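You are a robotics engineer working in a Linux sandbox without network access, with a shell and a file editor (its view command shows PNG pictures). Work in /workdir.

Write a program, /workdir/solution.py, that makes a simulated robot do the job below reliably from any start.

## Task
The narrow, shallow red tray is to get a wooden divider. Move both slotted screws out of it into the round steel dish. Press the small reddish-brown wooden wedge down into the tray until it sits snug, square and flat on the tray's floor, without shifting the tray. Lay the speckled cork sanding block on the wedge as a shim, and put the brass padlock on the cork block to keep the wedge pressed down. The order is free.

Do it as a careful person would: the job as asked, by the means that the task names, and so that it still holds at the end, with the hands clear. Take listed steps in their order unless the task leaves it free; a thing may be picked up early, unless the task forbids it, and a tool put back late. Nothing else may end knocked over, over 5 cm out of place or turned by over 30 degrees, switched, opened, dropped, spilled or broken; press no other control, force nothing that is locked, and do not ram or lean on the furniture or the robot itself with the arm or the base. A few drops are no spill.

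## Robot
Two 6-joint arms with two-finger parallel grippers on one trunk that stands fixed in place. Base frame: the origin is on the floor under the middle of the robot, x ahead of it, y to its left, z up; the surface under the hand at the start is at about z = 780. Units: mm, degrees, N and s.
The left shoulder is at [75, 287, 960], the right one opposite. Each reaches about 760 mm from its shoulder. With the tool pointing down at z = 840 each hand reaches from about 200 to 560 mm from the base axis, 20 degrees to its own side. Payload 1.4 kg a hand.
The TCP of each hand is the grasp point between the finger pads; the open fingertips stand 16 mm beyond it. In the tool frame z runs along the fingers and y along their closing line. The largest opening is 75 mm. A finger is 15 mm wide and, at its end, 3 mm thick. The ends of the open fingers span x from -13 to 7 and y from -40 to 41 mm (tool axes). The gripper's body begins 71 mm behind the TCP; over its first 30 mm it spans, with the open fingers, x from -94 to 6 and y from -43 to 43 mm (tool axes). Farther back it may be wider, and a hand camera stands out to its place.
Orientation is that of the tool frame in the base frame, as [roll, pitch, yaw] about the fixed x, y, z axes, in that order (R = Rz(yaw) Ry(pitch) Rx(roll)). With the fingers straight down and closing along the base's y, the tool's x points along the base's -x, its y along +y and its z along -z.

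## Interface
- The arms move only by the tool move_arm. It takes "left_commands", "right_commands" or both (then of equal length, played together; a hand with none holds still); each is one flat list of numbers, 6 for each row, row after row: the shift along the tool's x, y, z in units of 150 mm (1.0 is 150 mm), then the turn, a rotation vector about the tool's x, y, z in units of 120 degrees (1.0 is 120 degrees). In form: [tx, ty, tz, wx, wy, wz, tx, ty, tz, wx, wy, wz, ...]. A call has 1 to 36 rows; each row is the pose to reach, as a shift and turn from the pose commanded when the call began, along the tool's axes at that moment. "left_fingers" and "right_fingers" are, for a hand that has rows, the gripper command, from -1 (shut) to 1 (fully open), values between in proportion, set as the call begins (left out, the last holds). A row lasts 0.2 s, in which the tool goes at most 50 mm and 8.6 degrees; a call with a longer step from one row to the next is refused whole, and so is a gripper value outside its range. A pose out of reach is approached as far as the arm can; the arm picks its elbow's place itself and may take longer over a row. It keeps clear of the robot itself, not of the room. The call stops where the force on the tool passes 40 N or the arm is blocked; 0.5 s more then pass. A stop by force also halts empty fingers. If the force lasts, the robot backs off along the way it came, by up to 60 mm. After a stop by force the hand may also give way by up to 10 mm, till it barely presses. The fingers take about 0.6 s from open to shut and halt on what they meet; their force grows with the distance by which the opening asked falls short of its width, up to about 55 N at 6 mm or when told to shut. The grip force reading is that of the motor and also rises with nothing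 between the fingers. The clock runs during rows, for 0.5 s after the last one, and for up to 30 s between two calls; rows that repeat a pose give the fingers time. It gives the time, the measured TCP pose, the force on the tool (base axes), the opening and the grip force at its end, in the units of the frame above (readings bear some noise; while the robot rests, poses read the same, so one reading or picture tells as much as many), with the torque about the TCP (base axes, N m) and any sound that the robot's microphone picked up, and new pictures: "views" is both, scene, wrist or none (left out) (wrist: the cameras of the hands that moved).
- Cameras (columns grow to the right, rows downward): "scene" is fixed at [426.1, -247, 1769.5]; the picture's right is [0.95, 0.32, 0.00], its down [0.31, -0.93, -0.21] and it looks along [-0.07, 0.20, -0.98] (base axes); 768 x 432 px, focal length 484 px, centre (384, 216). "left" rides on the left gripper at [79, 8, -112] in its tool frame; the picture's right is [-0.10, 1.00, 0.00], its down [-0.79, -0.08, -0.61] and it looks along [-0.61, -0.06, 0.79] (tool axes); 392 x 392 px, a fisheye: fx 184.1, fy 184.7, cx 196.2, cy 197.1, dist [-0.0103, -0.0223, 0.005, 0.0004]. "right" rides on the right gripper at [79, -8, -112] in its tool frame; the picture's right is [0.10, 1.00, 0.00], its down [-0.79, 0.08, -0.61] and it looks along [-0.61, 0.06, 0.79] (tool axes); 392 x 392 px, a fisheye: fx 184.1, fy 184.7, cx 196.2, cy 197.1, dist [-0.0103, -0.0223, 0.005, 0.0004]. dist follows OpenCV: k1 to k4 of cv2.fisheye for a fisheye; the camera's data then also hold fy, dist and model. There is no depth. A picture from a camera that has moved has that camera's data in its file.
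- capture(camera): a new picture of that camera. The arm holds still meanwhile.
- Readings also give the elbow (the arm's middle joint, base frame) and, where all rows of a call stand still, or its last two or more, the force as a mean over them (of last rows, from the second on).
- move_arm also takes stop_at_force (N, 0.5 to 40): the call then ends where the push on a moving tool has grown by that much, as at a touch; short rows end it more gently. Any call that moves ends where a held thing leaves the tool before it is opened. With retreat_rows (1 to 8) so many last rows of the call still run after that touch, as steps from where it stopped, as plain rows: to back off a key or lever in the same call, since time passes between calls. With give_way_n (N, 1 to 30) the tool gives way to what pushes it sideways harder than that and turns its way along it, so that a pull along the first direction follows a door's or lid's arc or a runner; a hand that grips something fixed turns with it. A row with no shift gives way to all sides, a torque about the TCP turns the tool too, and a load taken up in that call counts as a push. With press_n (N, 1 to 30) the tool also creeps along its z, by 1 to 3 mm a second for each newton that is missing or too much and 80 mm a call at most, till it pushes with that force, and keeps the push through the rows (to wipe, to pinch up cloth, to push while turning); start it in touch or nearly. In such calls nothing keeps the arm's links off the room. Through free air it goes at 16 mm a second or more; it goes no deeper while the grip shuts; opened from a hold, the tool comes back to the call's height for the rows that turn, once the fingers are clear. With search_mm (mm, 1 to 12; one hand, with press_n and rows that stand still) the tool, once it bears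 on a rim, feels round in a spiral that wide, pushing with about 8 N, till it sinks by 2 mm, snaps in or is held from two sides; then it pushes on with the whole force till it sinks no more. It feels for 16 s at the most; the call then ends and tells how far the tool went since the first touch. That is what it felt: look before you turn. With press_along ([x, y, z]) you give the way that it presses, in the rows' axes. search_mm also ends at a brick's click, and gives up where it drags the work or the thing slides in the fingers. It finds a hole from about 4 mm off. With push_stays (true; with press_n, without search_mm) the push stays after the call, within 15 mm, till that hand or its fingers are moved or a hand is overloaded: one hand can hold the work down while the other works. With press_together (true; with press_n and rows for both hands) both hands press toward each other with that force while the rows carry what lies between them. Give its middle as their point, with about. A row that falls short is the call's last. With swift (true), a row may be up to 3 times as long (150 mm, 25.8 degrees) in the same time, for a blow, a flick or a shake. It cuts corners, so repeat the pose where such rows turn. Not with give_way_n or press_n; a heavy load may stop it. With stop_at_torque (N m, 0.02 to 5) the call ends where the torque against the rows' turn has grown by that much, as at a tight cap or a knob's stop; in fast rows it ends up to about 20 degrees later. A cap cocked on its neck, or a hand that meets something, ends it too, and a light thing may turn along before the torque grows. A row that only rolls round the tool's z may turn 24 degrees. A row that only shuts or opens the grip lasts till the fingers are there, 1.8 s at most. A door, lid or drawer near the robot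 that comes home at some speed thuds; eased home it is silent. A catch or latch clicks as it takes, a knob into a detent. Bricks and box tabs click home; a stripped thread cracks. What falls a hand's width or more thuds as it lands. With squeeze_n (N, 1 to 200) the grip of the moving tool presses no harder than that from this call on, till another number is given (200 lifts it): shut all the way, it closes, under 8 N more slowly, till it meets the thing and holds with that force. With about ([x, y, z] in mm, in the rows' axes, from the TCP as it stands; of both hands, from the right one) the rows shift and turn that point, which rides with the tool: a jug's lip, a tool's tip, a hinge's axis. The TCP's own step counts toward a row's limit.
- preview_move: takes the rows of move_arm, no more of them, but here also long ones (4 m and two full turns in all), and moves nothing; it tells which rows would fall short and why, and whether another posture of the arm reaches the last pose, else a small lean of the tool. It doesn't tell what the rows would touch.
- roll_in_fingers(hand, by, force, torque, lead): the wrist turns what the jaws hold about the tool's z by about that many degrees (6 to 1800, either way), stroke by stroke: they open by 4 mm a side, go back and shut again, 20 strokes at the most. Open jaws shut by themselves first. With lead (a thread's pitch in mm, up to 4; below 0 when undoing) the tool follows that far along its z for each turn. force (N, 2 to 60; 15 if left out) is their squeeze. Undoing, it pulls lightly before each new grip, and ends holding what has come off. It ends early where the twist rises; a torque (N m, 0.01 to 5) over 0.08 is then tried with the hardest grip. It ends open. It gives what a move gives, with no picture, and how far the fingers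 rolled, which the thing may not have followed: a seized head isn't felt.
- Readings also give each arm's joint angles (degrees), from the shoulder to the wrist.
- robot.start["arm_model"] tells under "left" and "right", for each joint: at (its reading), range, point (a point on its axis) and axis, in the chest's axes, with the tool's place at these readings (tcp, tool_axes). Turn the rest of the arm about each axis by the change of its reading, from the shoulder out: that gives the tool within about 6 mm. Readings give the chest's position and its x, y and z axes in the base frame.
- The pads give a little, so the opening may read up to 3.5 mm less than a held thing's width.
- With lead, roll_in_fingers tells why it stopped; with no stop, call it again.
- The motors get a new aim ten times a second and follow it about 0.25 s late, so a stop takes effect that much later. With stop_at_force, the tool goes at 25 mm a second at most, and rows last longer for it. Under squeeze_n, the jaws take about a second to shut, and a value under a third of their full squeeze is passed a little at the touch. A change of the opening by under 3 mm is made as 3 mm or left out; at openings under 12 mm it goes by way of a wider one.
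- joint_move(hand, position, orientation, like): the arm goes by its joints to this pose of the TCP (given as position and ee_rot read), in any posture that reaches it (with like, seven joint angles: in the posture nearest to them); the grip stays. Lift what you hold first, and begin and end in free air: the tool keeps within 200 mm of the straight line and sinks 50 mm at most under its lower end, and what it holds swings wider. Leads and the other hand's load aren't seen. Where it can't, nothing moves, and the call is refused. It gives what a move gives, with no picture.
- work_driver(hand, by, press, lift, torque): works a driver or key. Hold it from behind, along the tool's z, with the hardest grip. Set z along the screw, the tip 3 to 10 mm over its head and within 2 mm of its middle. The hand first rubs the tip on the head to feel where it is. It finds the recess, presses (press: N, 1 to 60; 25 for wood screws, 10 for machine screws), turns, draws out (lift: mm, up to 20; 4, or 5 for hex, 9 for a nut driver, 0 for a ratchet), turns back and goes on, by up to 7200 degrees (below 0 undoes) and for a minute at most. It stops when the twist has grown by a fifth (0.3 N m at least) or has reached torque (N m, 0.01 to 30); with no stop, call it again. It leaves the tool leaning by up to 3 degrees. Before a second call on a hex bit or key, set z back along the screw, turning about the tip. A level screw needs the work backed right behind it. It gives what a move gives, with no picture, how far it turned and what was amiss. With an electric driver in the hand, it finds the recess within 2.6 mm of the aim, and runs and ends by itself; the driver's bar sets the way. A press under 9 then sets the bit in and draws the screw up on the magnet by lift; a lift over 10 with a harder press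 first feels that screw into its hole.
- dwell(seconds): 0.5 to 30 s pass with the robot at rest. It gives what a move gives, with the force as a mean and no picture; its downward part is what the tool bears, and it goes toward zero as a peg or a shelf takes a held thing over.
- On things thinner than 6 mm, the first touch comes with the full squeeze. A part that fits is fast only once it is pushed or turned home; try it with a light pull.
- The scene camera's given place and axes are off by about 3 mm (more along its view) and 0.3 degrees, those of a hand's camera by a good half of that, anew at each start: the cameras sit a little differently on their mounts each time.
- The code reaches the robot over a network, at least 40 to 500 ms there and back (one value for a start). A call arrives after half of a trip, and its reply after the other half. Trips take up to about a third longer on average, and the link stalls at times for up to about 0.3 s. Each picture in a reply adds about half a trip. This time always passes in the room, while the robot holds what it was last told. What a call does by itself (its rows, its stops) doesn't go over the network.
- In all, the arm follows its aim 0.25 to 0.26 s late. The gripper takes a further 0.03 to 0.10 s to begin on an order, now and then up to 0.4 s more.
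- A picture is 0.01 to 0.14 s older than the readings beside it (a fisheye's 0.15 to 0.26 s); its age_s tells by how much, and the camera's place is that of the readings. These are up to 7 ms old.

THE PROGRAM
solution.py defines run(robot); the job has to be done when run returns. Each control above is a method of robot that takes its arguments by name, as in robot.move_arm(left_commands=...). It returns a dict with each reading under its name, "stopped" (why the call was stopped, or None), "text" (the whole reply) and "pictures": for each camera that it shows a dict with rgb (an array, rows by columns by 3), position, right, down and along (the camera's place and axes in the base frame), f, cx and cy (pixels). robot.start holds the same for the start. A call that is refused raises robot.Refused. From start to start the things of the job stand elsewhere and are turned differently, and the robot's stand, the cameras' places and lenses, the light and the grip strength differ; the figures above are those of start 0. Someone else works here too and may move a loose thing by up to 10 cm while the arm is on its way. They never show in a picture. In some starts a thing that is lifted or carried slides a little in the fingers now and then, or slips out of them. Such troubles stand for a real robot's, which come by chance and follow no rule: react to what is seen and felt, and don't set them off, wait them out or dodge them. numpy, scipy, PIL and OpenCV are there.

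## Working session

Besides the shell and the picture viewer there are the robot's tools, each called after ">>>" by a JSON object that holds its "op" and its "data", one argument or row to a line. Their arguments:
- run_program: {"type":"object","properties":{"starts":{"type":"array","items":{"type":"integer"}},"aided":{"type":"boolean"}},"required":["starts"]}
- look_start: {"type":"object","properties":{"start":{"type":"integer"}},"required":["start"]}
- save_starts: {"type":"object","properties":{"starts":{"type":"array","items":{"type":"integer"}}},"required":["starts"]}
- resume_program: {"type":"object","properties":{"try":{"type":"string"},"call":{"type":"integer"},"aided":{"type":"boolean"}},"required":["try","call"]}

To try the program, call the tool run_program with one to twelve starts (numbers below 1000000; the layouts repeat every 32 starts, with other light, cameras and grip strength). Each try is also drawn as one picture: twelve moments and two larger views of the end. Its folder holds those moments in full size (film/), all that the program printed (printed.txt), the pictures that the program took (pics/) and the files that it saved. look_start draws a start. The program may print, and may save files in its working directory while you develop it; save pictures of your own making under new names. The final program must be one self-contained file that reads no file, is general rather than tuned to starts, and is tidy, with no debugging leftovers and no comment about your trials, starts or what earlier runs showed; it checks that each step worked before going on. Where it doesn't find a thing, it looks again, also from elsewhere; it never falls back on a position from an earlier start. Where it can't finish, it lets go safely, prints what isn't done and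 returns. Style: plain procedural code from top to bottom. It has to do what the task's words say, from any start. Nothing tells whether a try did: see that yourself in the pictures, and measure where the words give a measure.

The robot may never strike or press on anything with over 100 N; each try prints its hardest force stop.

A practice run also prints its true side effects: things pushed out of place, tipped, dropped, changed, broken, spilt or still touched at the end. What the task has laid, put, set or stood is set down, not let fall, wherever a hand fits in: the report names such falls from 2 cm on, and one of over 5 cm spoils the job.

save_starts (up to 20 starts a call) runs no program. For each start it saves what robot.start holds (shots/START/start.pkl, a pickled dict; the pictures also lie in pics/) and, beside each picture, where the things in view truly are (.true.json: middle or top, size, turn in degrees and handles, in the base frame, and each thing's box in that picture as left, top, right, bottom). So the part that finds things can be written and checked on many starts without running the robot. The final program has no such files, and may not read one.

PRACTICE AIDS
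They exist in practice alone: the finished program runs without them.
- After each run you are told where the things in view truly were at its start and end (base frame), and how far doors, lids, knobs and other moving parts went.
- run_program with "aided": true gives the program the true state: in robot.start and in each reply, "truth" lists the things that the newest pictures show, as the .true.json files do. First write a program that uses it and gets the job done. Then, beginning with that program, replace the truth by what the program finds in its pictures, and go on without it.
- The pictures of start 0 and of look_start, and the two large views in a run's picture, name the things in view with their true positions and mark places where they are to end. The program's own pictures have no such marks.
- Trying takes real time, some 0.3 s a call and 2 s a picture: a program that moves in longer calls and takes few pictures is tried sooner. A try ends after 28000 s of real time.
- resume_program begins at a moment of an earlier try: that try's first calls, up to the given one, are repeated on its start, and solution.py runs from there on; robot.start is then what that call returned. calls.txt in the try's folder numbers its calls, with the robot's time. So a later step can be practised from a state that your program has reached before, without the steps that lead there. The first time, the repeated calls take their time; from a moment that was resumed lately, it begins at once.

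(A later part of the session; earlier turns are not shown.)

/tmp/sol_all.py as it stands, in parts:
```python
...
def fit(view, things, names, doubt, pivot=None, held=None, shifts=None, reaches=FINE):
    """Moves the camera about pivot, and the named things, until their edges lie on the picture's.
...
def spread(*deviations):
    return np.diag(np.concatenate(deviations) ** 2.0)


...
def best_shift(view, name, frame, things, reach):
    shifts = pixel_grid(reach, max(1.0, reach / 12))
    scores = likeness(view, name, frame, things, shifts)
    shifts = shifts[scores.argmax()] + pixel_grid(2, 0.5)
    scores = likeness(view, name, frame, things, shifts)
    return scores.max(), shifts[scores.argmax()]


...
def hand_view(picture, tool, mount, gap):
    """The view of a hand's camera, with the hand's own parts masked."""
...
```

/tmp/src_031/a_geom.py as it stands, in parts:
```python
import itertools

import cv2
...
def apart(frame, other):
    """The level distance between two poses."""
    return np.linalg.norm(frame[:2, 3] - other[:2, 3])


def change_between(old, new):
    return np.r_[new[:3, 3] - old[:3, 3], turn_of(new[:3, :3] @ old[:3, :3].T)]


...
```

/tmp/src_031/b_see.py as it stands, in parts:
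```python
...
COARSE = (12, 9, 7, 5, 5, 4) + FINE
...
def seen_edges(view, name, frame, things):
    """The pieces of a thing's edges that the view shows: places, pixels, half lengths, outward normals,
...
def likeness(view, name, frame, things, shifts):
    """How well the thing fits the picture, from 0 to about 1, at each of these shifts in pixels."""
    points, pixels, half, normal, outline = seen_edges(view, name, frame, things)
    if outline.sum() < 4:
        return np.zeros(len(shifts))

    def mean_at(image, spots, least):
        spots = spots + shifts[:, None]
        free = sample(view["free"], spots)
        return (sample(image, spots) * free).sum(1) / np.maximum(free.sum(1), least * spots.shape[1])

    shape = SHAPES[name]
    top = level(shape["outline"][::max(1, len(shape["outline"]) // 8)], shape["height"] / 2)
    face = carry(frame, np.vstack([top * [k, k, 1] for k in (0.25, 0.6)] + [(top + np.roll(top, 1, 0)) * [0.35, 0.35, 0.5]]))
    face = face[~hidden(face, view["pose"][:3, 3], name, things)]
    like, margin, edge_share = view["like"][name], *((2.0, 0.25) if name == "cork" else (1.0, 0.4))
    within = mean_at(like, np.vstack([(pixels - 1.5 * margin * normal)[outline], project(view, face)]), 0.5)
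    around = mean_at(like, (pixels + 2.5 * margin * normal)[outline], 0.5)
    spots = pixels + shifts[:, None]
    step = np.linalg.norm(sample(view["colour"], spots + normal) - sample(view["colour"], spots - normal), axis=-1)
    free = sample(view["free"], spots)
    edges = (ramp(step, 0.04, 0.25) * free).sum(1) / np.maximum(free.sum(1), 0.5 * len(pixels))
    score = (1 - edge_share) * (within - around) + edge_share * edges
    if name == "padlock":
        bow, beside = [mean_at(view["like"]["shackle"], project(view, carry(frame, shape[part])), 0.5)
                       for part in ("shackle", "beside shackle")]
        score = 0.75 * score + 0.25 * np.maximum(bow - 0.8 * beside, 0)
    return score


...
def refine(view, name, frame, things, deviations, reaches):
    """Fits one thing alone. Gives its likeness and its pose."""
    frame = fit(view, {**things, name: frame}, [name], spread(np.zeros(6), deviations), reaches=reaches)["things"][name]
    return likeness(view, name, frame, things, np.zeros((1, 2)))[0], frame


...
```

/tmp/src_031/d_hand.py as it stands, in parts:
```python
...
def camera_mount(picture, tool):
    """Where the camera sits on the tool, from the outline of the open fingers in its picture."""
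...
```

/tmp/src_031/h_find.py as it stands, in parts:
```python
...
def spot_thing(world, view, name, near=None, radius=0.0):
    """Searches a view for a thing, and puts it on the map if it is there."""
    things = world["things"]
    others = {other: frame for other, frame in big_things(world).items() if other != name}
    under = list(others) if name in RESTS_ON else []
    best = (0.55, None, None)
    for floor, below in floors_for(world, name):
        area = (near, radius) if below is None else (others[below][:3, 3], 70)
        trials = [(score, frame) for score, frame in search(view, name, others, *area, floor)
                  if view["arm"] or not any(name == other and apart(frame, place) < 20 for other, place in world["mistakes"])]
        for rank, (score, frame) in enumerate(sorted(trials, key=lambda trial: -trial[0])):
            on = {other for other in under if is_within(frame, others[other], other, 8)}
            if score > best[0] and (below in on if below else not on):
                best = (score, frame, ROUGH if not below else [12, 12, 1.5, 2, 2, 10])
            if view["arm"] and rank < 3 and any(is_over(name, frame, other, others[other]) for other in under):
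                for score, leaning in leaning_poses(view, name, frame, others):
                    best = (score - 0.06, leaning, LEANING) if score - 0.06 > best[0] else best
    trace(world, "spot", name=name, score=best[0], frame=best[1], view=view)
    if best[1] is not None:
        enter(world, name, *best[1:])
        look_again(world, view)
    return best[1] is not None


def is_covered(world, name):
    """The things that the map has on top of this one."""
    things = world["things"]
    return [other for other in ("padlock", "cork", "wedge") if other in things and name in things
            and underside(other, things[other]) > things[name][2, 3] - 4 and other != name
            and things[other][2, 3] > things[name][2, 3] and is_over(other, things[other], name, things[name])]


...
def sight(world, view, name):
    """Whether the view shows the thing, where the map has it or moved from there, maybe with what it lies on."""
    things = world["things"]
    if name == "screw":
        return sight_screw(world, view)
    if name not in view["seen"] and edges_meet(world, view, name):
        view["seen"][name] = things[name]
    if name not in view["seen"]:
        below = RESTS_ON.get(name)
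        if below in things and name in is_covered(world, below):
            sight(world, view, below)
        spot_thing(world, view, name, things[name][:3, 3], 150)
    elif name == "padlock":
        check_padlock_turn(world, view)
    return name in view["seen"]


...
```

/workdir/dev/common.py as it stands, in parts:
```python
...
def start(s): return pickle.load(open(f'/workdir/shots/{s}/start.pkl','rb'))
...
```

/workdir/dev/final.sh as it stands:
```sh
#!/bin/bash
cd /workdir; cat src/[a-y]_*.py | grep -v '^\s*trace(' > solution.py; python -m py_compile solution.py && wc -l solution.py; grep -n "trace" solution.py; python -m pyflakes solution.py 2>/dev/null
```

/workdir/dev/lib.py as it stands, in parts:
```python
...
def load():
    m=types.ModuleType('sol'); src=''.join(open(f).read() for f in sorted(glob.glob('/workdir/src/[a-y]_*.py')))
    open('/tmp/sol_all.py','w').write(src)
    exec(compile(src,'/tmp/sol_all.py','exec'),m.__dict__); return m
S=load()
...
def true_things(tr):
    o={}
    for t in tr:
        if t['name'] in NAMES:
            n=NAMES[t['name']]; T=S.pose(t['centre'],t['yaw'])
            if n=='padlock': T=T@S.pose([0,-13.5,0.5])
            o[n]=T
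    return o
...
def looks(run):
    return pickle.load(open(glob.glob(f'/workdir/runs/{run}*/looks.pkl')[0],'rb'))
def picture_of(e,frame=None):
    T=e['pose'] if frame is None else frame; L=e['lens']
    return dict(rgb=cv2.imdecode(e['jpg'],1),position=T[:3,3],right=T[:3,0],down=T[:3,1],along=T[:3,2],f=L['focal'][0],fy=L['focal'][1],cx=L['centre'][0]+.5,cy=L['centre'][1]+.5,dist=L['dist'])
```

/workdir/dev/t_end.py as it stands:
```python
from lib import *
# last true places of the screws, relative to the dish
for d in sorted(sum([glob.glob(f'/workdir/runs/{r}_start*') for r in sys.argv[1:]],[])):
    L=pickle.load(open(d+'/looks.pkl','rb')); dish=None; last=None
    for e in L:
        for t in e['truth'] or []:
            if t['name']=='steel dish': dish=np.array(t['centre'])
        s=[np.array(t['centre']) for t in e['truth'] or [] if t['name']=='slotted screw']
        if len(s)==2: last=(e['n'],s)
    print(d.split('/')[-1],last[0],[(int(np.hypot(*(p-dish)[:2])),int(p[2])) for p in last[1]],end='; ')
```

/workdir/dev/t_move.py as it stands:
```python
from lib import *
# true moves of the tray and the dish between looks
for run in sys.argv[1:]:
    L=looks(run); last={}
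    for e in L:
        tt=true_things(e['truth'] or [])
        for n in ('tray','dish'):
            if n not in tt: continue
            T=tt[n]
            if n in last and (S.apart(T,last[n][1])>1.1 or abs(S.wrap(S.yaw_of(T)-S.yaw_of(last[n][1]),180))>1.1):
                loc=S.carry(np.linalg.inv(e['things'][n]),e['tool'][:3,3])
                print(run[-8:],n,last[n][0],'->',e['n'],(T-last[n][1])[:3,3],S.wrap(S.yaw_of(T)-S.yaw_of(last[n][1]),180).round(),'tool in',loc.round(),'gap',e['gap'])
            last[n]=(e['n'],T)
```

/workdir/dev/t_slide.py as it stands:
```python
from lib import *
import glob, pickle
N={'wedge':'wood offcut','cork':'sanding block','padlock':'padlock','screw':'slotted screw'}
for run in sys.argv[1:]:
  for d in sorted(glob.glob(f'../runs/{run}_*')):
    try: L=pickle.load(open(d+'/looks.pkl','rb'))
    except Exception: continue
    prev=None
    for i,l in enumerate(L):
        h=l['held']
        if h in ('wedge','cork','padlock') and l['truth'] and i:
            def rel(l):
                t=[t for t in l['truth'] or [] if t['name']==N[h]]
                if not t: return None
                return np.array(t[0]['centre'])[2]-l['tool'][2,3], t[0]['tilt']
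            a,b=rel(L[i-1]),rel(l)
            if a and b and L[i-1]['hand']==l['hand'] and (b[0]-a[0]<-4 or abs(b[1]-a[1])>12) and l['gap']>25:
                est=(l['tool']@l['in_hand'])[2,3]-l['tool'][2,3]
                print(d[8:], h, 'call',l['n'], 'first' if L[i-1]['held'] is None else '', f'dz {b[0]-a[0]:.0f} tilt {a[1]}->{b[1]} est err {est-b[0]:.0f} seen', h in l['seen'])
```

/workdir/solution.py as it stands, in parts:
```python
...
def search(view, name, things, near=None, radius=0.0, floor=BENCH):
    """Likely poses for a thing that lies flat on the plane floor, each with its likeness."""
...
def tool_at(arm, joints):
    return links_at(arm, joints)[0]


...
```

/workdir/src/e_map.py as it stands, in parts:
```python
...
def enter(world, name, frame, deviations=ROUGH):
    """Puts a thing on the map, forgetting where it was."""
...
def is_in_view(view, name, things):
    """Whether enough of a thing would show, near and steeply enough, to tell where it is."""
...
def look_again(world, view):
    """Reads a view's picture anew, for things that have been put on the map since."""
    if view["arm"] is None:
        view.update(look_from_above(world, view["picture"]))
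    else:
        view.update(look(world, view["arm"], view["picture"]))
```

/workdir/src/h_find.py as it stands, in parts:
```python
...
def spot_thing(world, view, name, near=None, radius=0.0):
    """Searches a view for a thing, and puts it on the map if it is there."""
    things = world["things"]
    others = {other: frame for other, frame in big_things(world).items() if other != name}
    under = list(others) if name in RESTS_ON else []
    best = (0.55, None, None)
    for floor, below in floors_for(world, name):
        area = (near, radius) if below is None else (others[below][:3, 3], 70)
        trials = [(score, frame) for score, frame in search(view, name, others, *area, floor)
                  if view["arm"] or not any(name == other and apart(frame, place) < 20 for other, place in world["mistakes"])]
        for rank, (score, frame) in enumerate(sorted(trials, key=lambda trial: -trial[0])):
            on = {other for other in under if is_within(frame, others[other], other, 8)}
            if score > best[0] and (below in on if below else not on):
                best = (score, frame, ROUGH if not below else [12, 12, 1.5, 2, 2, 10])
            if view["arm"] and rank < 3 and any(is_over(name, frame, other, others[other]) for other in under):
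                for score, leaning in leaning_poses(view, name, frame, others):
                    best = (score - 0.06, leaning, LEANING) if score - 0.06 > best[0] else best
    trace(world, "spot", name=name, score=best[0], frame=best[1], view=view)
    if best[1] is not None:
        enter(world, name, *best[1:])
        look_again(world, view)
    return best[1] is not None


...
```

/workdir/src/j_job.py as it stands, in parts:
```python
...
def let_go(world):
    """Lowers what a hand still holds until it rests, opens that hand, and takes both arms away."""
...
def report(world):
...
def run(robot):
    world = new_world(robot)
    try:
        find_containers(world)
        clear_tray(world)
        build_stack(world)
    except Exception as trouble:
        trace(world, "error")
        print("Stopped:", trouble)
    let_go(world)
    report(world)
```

```bash
cd /workdir/dev; ./sm 032; python t_end.py 032; python t_move.py ../runs/032_*; python t_slide.py 032; W=160 ./lg 032_start74 "PLAN|OUTCOME|STOP|SOUND|GRIP|spot|Error|File|AGAIN" 1 150
```

```text
72: scr scr [wed moved@32] wed cor pad 
73: scr scr wed cor pad 
74: scr scr wed cor pad (via) pad (via) cor [wed moved@108] cor pad 
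75: scr scr wed cor pad 
76: scr scr wed cor pad 
77: scr (via) scr scr wed cor pad 
78: scr scr wed [cor moved@51] cor pad 
79: scr scr wed cor pad 
80: scr scr wed cor pad 
81: scr scr wed cor pad 
82: scr scr wed cor pad 
83: scr scr wed cor pad 
032_start72 77 [(7, 790), (10, 787)]; 032_start73 88 [(16, 787), (7, 787)]; 032_start74 142 [(6, 791), (12, 787)]; 032_start75 84 [(6, 791), (11, 791)]; 032_start76 90 [(12, 788), (6, 787)]; 032_start77 96 [(10, 788), (11, 791)]; 032_start78 78 [(4, 791), (7, 791)]; 032_start79 84 [(5, 788), (7, 791)]; 032_start80 84 [(10, 791), (4, 791)]; 032_start81 76 [(8, 791), (7, 787)]; 032_start82 94 [(7, 787), (7, 790)]; 032_start83 76 [(9, 791), (8, 788)]; 032_start76 cork call 69  dz -6 tilt 0->0 est err 1 seen True
3 spot tray 0.99 [472.8 -96. 786.] yaw 169.9
3 spot dish 1.00 [433.2 38.5 790.] yaw -0.0
3 spot cork 0.87 [345.2 -297. 795.] yaw 115.6
3 spot wedge 0.76 [457.8 -205.4 789.] yaw -55.3
3 spot padlock 0.91 [293.6 -20.5 787.5] yaw -177.0
4 PLAN screw 0.6 [453.8 -95.2 790.5] yaw 0.0 right lean 0 cant 0 10 None
9 GRIP gap 8.8
16 OUTCOME {name: screw, outcome: placed}
17 PLAN screw 0.8 [498.6 -104.4 790.5] yaw 0.0 right lean 10 cant 0 10 None
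21 GRIP gap 8.8
29 OUTCOME {name: screw, outcome: placed}
30 PLAN wedge 0.4 [457.3 -208.4 789.] yaw -55.6 right lean 10 cant -0 45.5 None
34 GRIP gap 44.8
42 OUTCOME {name: wedge, outcome: placed}
50 PLAN cork 0.5 [345. -300.6 795.] yaw 117.5 right lean 10 cant 0 62 None
54 GRIP gap 61.6
63 OUTCOME {name: cork, outcome: placed}
63 PLAN padlock 0.5 [296.8 -23.9 787.5] yaw -178.4 right lean 10 cant 0 40 None
67 GRIP gap 39.5
77 OUTCOME {name: padlock, outcome: placed}
78 spot wedge 0.62 [482.8 -118.9 793.] yaw 95.0
78 spot cork 0.86 [474.8 -99.9 817.] yaw 168.8
78 PLAN padlock 5.1 [474.1 -91. 840.6] yaw 170.2 tilt 0.4 right lean 10 cant 0 40 [330. 40. 787.5] yaw 150.0
82 GRIP gap 39.5
92 OUTCOME {name: padlock, outcome: placed}
92 PLAN cork 5.1 [473.6 -101. 817.5] yaw 169.0 tilt 0.5 right lean 10 cant 0 62 [320. -140. 795.] yaw 150.0
96 GRIP gap 61.6
106 OUTCOME {name: cork, outcome: placed}
106 PLAN wedge 1.1 [483.7 -121.8 792.9] yaw 95.0 tilt 0.1 right lean 10 cant 0 45.5 None
107 spot wedge 0.78 [471.8 -99.4 793.] yaw -100.7
108 OUTCOME {name: wedge, outcome: moved}
116 PLAN cork 0.5 [321. -140. 794.8] yaw 150.4 tilt 0.6 right lean 10 cant 1 62 None
120 GRIP gap 61.6
128 OUTCOME {name: cork, outcome: placed}
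128 PLAN padlock 0.5 [330.5 40.5 789.] yaw 149.0 tilt 1.6 right lean 12 cant -0 40 None
132 GRIP gap 39.5
142 OUTCOME {name: padlock, outcome: placed}
```

```bash
cd /workdir/dev; W=200 ./lg 032_start74 . 76 78 | cut -c1-190 | head -50
```

```text
76 fit chi 3 [-0.2 -0.6 -0.5 -0.2 0. -0.] tra0.95/21 dis1.00/11 cor0.85/23 pad0.69/24
76 fit chi 3 [-0.2 -0.6 -0.5 -0.2 0. -0.] tra0.95/21 dis1.00/11 cor0.85/23 pad0.69/24
76 look 63 r [473.3 -93.7 875.9] gap 50.8 F [0.9 0.8 -1.8] tra[3.8 -6. 0. -0.2] dis[2.8 -7.4 0. 0.3] cor[1.7 -7.1 0.5 0.3] pad[2.7 -4.6 0.4 0.2]
77 fit chi 1 [0.1 0.5 0.1 0.1 -0. 0.] tra0.90/27 dis1.00/15 cor0.85/28 pad0.84/24
77 fit chi 1 [0.1 0.5 0.1 0.1 -0. 0.] tra0.90/27 dis1.00/15 cor0.85/28 pad0.84/24
77 fit chi 1 [0.1 0.5 0.1 0.1 -0. 0.] tra0.90/27 dis1.00/15 cor0.85/28 pad0.84/24
77 look 64 r [473.3 -93.1 902.4] gap 74.5 F [-3.8 -2.1 -0.3] tra[3.9 -6. -0. -0.3] dis[2.8 -7.5 -0. 0.2] cor[1.8 -7.1 0.4 0.3] pad[2.6 -4.7 0.4 0.1]
77 PLACED padlock [473.9 -90.3 839.9] yaw 170.1 tilt 0.4 [tray, dish, cork, padlock]
77 OUTCOME {name: padlock, outcome: placed}
77 CHECK {name: wedge, miss: ([-3. , 1. , -0.5, 0.5, -0.7, -0.8])}
77 CHECK {name: cork, miss: ([-0.8, -0.6, 0.5, -0.3, -0.2, -0.5])}
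77 CHECK {name: padlock, miss: ([-0.8, 3.4, 0.4, 0.4, 0.1, 0.4])}
78 fit chi 5 [0.5 0. -1.1 -0.4 -0.4 -0.] tra1.00/27 dis1.00/24 cor0.49/27 pad0.86/24
78 fit chi 5 [0.5 0. -1.1 -0.4 -0.4 -0.] tra1.00/27 dis1.00/24 cor0.49/27 pad0.86/24
78 fit chi 5 [0.6 0. -1.1 -0.4 -0.4 -0.] tra1.00/27 dis1.00/24 pad0.86/24
78 look 65 r [473.1 -101.6 920.2] gap 74.5 F [5.5 2.6 0.8] tra[3.7 -5.7 0. -0.4] dis[2.7 -7.4 0. -0.3] pad[2.8 -5.1 0.9 0.1]
78 spot wedge 0.62 [482.8 -118.9 793.] yaw 95.0
78 fit chi 1 [0. 0.1 -0.1 -0.1 -0. -0.] tra1.00/19 dis1.00/24 cor0.49/27 wed0.49/22 pad0.86/24
78 fit chi 1 [0. 0.1 -0.1 -0.1 -0. -0.] tra1.00/19 dis1.00/24 cor0.49/27 wed0.49/22 pad0.86/24
78 fit chi 1 [0. 0.1 -0.1 -0.1 -0. -0.] tra1.00/19 dis1.00/24 cor0.49/27 wed0.49/22 pad0.86/24
78 fit chi 1 [0. 0.1 -0.1 -0.1 -0. -0.] tra1.00/19 dis1.00/24 wed0.49/22 pad0.86/24
78 fit chi 1 [0. 0.1 -0.1 -0. -0. -0.] tra1.00/19 dis1.00/24 pad0.86/24
78 look 65 r [473.2 -101.5 920.1] gap 74.5 F [5.5 2.6 0.8] tra[3.7 -5.6 0. -0.5] dis[2.7 -7.4 0. -0.1] pad[2.8 -5.2 1.1 0.1]
78 spot cork 0.86 [474.8 -99.9 817.] yaw 168.8
78 fit chi 0 [0.1 0.1 -0.1 -0. 0. -0.] tra1.00/19 dis1.00/24 cor0.52/28 wed0.46/23 pad0.86/24
78 fit chi 0 [0.1 0.1 -0.1 -0. 0. -0.] tra1.00/19 dis1.00/24 cor0.52/28 wed0.46/23 pad0.86/24
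78 fit chi 0 [0.1 0.1 -0.1 -0. 0. -0.] tra1.00/19 dis1.00/24 cor0.52/28 wed0.46/23 pad0.86/24
78 fit chi 0 [0.1 0.1 -0.2 0. 0. -0.] tra1.00/19 dis1.00/24 cor0.52/28 pad0.86/24
78 look 65 r [473.2 -101.4 919.9] gap 74.5 F [5.5 2.6 0.8] tra[3.7 -5.5 0. -0.5] dis[2.7 -7.4 -0. 0.1] cor[3.7 -5.8 0.3 -0.1] pad[2.8 -5.3 1.1 0.2]
78 CHECK {name: wedge, miss: ([7.1, -18.4, 0. , 0. , -0. , 15.5])}
78 PLAN padlock 5.1 [474.1 -91. 840.6] yaw 170.2 tilt 0.4 right lean 10 cant 0 40 [330. 40. 787.5] yaw 150.0
```

```bash
cd /workdir/dev; cat > t_met.py <<'E'
from lib import *
from multiprocessing import Pool
def job(d):
    L=pickle.load(open(d+'/looks.pkl','rb')); out=[]; last=None
    for l in L:
        if l['pic']==last or not l['truth']: continue
        last=l['pic']
        things={k:v for k,v in l['things'].items() if k in S.THINGS}
        if l['held'] in S.THINGS: things[l['held']]=l['tool']@l['in_hand']
        tt=true_things(l['truth'])
        miss=[n for n in things if n not in l['seen']]
        if not miss: continue
        view=None
        for n in miss:
            if n not in tt: continue
            if view is None: view=S.hand_view(picture_of(l),l['pose']@np.linalg.inv(l['mount']),l['mount'],l['gap'])
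            if not S.is_in_view(view,n,things): continue
            score,shift=S.best_shift(view,n,things[n],things,6)
            share,count=S.fit(view,things,[n],S.spread(np.zeros(6),1.5*S.FLAT))['met'][n]
            off=np.median([things[k][:2,3]-tt[k][:2,3] for k in ('tray','dish') if k in things and k in tt] or [np.zeros(2)],0)
            err=np.linalg.norm(things[n][:2,3]-tt[n][:2,3]-off)
            out.append((d[8:],l['n'],n,round(float(score),2),round(float(share),2),int(count),round(float(err)),round(float(np.linalg.norm(view['pose'][:3,3]-things[n][:3,3])))))
    return out
ds=[d for r in sys.argv[1:] for d in sorted(glob.glob(f'../runs/{r}_*'))]
with Pool(2) as p: R=[x for o in p.map(job,ds) for x in o]
pickle.dump(R,open('/tmp/met.pkl','wb'))
import collections
print(collections.Counter((r[2],r[6]>6,r[7]<260) for r in R))
for r in R:
    if r[7]<260 and (r[3]>0.6): print(r)
E
OMP_NUM_THREADS=1 python t_met.py 030 031 032 | tail -50
```

```text
Counter({('cork', False, True): 140, ('cork', False, False): 30, ('wedge', False, True): 28, ('padlock', False, True): 15, ('wedge', True, True): 10, ('tray', False, False): 9, ('padlock', False, False): 8, ('tray', False, True): 6, ('wedge', False, False): 5, ('dish', False, False): 5, ('padlock', True, True): 4, ('dish', False, True): 4, ('cork', True, True): 3, ('wedge', True, False): 2})
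('030_start58', 111, 'cork', 0.61, 0.17, 32, 22, 212)
('031_start66', 70, 'cork', 0.68, 0.47, 32, 3, 154)
('031_start67', 52, 'cork', 0.67, 0.44, 26, 2, 146)
('031_start71', 54, 'padlock', 0.63, 0.6, 5, 1, 194)
('032_start72', 43, 'cork', 0.66, 0.41, 15, 3, 167)
('032_start72', 45, 'cork', 0.61, 0.37, 23, 3, 206)
('032_start72', 51, 'cork', 0.63, 0.42, 22, 3, 193)
('032_start74', 78, 'cork', 0.88, 0.53, 28, 2, 212)
('032_start74', 93, 'wedge', 0.7, 0.04, 12, 24, 224)
('032_start76', 4, 'padlock', 0.79, 0.67, 9, 2, 238)
```

```bash
cd /workdir; python - <<'E'
def sub(f,a,b):
    s=open('src/'+f).read(); assert s.count(a)==1,(f,a,s.count(a)); open('src/'+f,'w').write(s.replace(a,b))
sub('h_find.py','''        enter(world, name, *best[1:])
        look_again(world, view)
    return best[1] is not None
''','''        enter(world, name, *best[1:])
        look_again(world, view)
        if best[0] > 0.75:
            view["seen"].setdefault(name, things[name])
''')
sub('h_find.py','''        if below in things and name in is_covered(world, below):
''','''        if below in ("tray", "cork") and name in is_covered(world, below):
''')
sub('h_find.py','''    """Whether the view shows the thing, where the map has it or moved from there, maybe with what it lies on."""
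''','''    """Whether the view shows the thing, where the map has it or moved from there. What it lies on is sought too,
    except for the wedge, which hardly shows under the cork."""
''')
E
grep -n "spot_thing" src/*.py; cd dev; W=160 ./lg 032_start77 "PLAN|OUTCOME|STOP|SOUND|GRIP|spot|Error|File|AGAIN|screws" 1 60; grep -c AGAIN ../runs/03[12]_*/log.txt | grep -v ":0" | tr '\n' ' '
```

```text
src/h_find.py:34:def spot_thing(world, view, name, near=None, radius=0.0):
src/h_find.py:73:            spot_thing(world, view, name)
src/h_find.py:106:        spot_thing(world, view, name, things[name][:3, 3], 150)
src/h_find.py:120:            spot_thing(world, inspect(world, point, BENCH + 135), name, point, 200)
3 spot tray 0.99 [602.1 -59.8 786.] yaw 179.8
3 spot dish 1.00 [635.9 62.7 790.] yaw -0.0
3 spot cork 0.75 [602.3 -165.6 795.] yaw 11.9
3 spot wedge 0.91 [478.3 -178.1 789.] yaw 61.5
3 spot padlock 0.86 [493.2 139.8 787.5] yaw -6.9
4 screws [0.98 [575.6 -59.6 790.5] yaw 0.0, 0.98 [620. -60.4 790.5] yaw 0.0] [[620.0, -50.0, 791.0], [575.0, -50.0, 791.0]]
4 PLAN screw 6.3 [575.6 -59.6 790.5] yaw 0.0 left lean 43 cant 0 10 None
11 GRIP gap 8.6
18 OUTCOME {name: screw, outcome: placed}
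21 screws [0.98 [620.4 -58.6 790.5] yaw 0.0] [[620.0, -50.0, 791.0]]
21 PLAN screw 10.4 [620.4 -58.6 790.5] yaw 0.0 right lean 39 cant 0 10 [410. 0. 786.5] yaw 0.0
25 GRIP gap 8.6
32 OUTCOME {name: screw, outcome: placed}
33 screws [] [[416.0, 10.0, 783.0]]
34 screws [] [[416.0, 10.0, 783.0]]
34 screws [0.94 [418.4 6.6 783.4] yaw -135.0 tilt 77.0, 0.65 [340.2 80.4 786.5] yaw 0.0 tilt 180.0, 0.64 [349.8 23.2 783.4] yaw 75.0 tilt 77.0, 0.56 [366. 94.2 
37 screws [0.90 [416. 5.4 783.4] yaw 45.0 tilt 77.0] [[416.0, 10.0, 783.0]]
37 PLAN screw 3.6 [416. 5.4 783.4] yaw 45.0 tilt 77.0 left lean 0 cant 0 10.0 None
45 GRIP gap 8.6
52 OUTCOME {name: screw, outcome: placed}
56 screws [] []
56 PLAN wedge 6.5 [476.5 -173.9 789.] yaw 61.8 right lean 39 cant -0 45.5 None
60 GRIP gap 44.5
../runs/031_start66/log.txt:1 
```

```bash
cd /workdir; dev/final.sh; python -m pyflakes --version; python - <<'E'
import ast,re
src=open('solution.py').read(); T=ast.parse(src)
loads={n.id for n in ast.walk(T) if isinstance(n,ast.Name) and isinstance(n.ctx,ast.Load)}
for n in T.body:
    if isinstance(n,ast.FunctionDef):
        if n.name not in loads: print('unused function',n.name)
        st={x.id for x in ast.walk(n) if isinstance(x,ast.Name) and isinstance(x.ctx,ast.Store)}|{a.arg for a in n.args.args}
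        ld={x.id for x in ast.walk(n) if isinstance(x,ast.Name) and isinstance(x.ctx,ast.Load)}
        if st-ld-{'_'}: print(n.name,'unused',st-ld-{'_'})
    elif isinstance(n,ast.Assign):
        for x in ast.walk(n):
            if isinstance(x,ast.Name) and isinstance(x.ctx,ast.Store) and x.id not in loads: print('unused const',x.id)
print(max(len(l) for l in src.splitlines()), sum(len(l)>125 for l in src.splitlines()))
print([l for l in src.splitlines() if re.search(r'open\(|truth|start \d|trial[s ]|debug|print',l) and ('#' in l or '"""' in l or 'print' in l or 'open(' in l)])
E
```

```text
1773 solution.py
likeness unused {'half', 'points'}
unused function run
135 5
['    print("Not done: " + "; ".join(missing) + "." if missing else "The job is done.")', '        print("Stopped:", trouble)']
python3.13: No module named pyflakes
```

```bash
cd /workdir; ls runs/032_start72 runs/032_start72/film; ls runs/032_start72/pics | tail -4; awk 'length>125{print FILENAME": "FNR": "$0}' src/*.py | grep -v "trace("
```

```text
runs/032_start72:
calls.txt
film
film.png
log.txt
looks.pkl
pics
printed.txt
solution.py

runs/032_start72/film:
00_0s.png
01_19s.png
02_29s.png
03_48s.png
04_71s.png
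05_83s.png
06_105s.png
07_120s.png
08_145s.png
09_171s.png
10_192s.png
11_227s.png
103_right.json
103_right.png
105_right.json
105_right.png
src/d_hand.py: 8:                    [-24, -33.1, 14.0], [-28, -35.4, 15.8], [-36, -40, 19.1], [-44, -44.6, 22.5], [-56, -52, 26], [-71, -60, 27]])
src/e_map.py: 27:         arm.update(mount=camera_mount(start["pictures"][hand], tool_at(arm, arm["joints"])), error=np.zeros(21), seen_at=arm["joints"])
src/e_map.py: 167:         best, slid = max((refine(view, name, start, things, np.full(6, 3), COARSE) for start in starts), key=lambda trial: trial[0])
src/h_find.py: 43:                   if view["arm"] or not any(name == other and apart(frame, place) < 20 for other, place in world["mistakes"])]
src/i_hand.py: 57:             if apart(things[name], planned) > (25 if height == 60 else 7) or abs(change_between(planned, things[name])[5]) > 15:
```

```bash
cd /workdir; python - <<'E'
def sub(f,a,b):
    s=open('src/'+f).read(); assert s.count(a)==1,(f,a,s.count(a)); open('src/'+f,'w').write(s.replace(a,b))
sub('d_hand.py','''                   [-24, -33.1, 14.0], [-28, -35.4, 15.8], [-36, -40, 19.1], [-44, -44.6, 22.5], [-56, -52, 26], [-71, -60, 27]])''',
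'''                   [-24, -33.1, 14.0], [-28, -35.4, 15.8], [-36, -40, 19.1], [-44, -44.6, 22.5], [-56, -52, 26],
                   [-71, -60, 27]])''')
sub('e_map.py','''        arm.update(mount=camera_mount(start["pictures"][hand], tool_at(arm, arm["joints"])), error=np.zeros(21), seen_at=arm["joints"])''',
'''        mount = camera_mount(start["pictures"][hand], tool_at(arm, arm["joints"]))
        arm.update(mount=mount, error=np.zeros(21), seen_at=arm["joints"])''')
sub('e_map.py','''        best, slid = max((refine(view, name, start, things, np.full(6, 3), COARSE) for start in starts), key=lambda trial: trial[0])''',
'''        trials = [refine(view, name, start, things, np.full(6, 3), COARSE) for start in starts]
        best, slid = max(trials, key=lambda trial: trial[0])''')
sub('h_find.py','''    best = (0.55, None, None)
''','''    ruled_out = [place for other, place in world["mistakes"] if other == name and view["arm"] is None]
    best = (0.55, None, None)
''')
sub('h_find.py','''                  if view["arm"] or not any(name == other and apart(frame, place) < 20 for other, place in world["mistakes"])]''',
'''                  if all(apart(frame, place) >= 20 for place in ruled_out)]''')
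sub('i_hand.py','''            if apart(things[name], planned) > (25 if height == 60 else 7) or abs(change_between(planned, things[name])[5]) > 15:''',
'''            turned = abs(change_between(planned, things[name])[5])
            if apart(things[name], planned) > (25 if height == 60 else 7) or turned > 15:''')
sub('b_see.py','''    points, pixels, half, normal, outline = seen_edges(view, name, frame, things)
    if outline.sum() < 4:''','''    _, pixels, _, normal, outline = seen_edges(view, name, frame, things)
    if outline.sum() < 4:''')
sub('a_geom.py','''import itertools
''','''"""Empties the red tray of its screws, presses the wedge into it, and stacks the cork block and the padlock on that.

The arms' readings are off by millimetres and degrees, so every move ends with a picture. Shapes of the things are
fitted to its edges, which corrects a map of the things and of the arms' errors.
"""
import itertools
''')
sub('j_job.py','''        print("Stopped:", trouble)
    let_go(world)
    report(world)''','''        print("Stopped:", trouble)
    try:
        let_go(world)
    except robot.Refused as trouble:
        print("The hands may not be clear:", trouble)
    report(world)''')
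E
dev/final.sh; cp solution.py /tmp/final_033.py
```

```text
1786 solution.py
```

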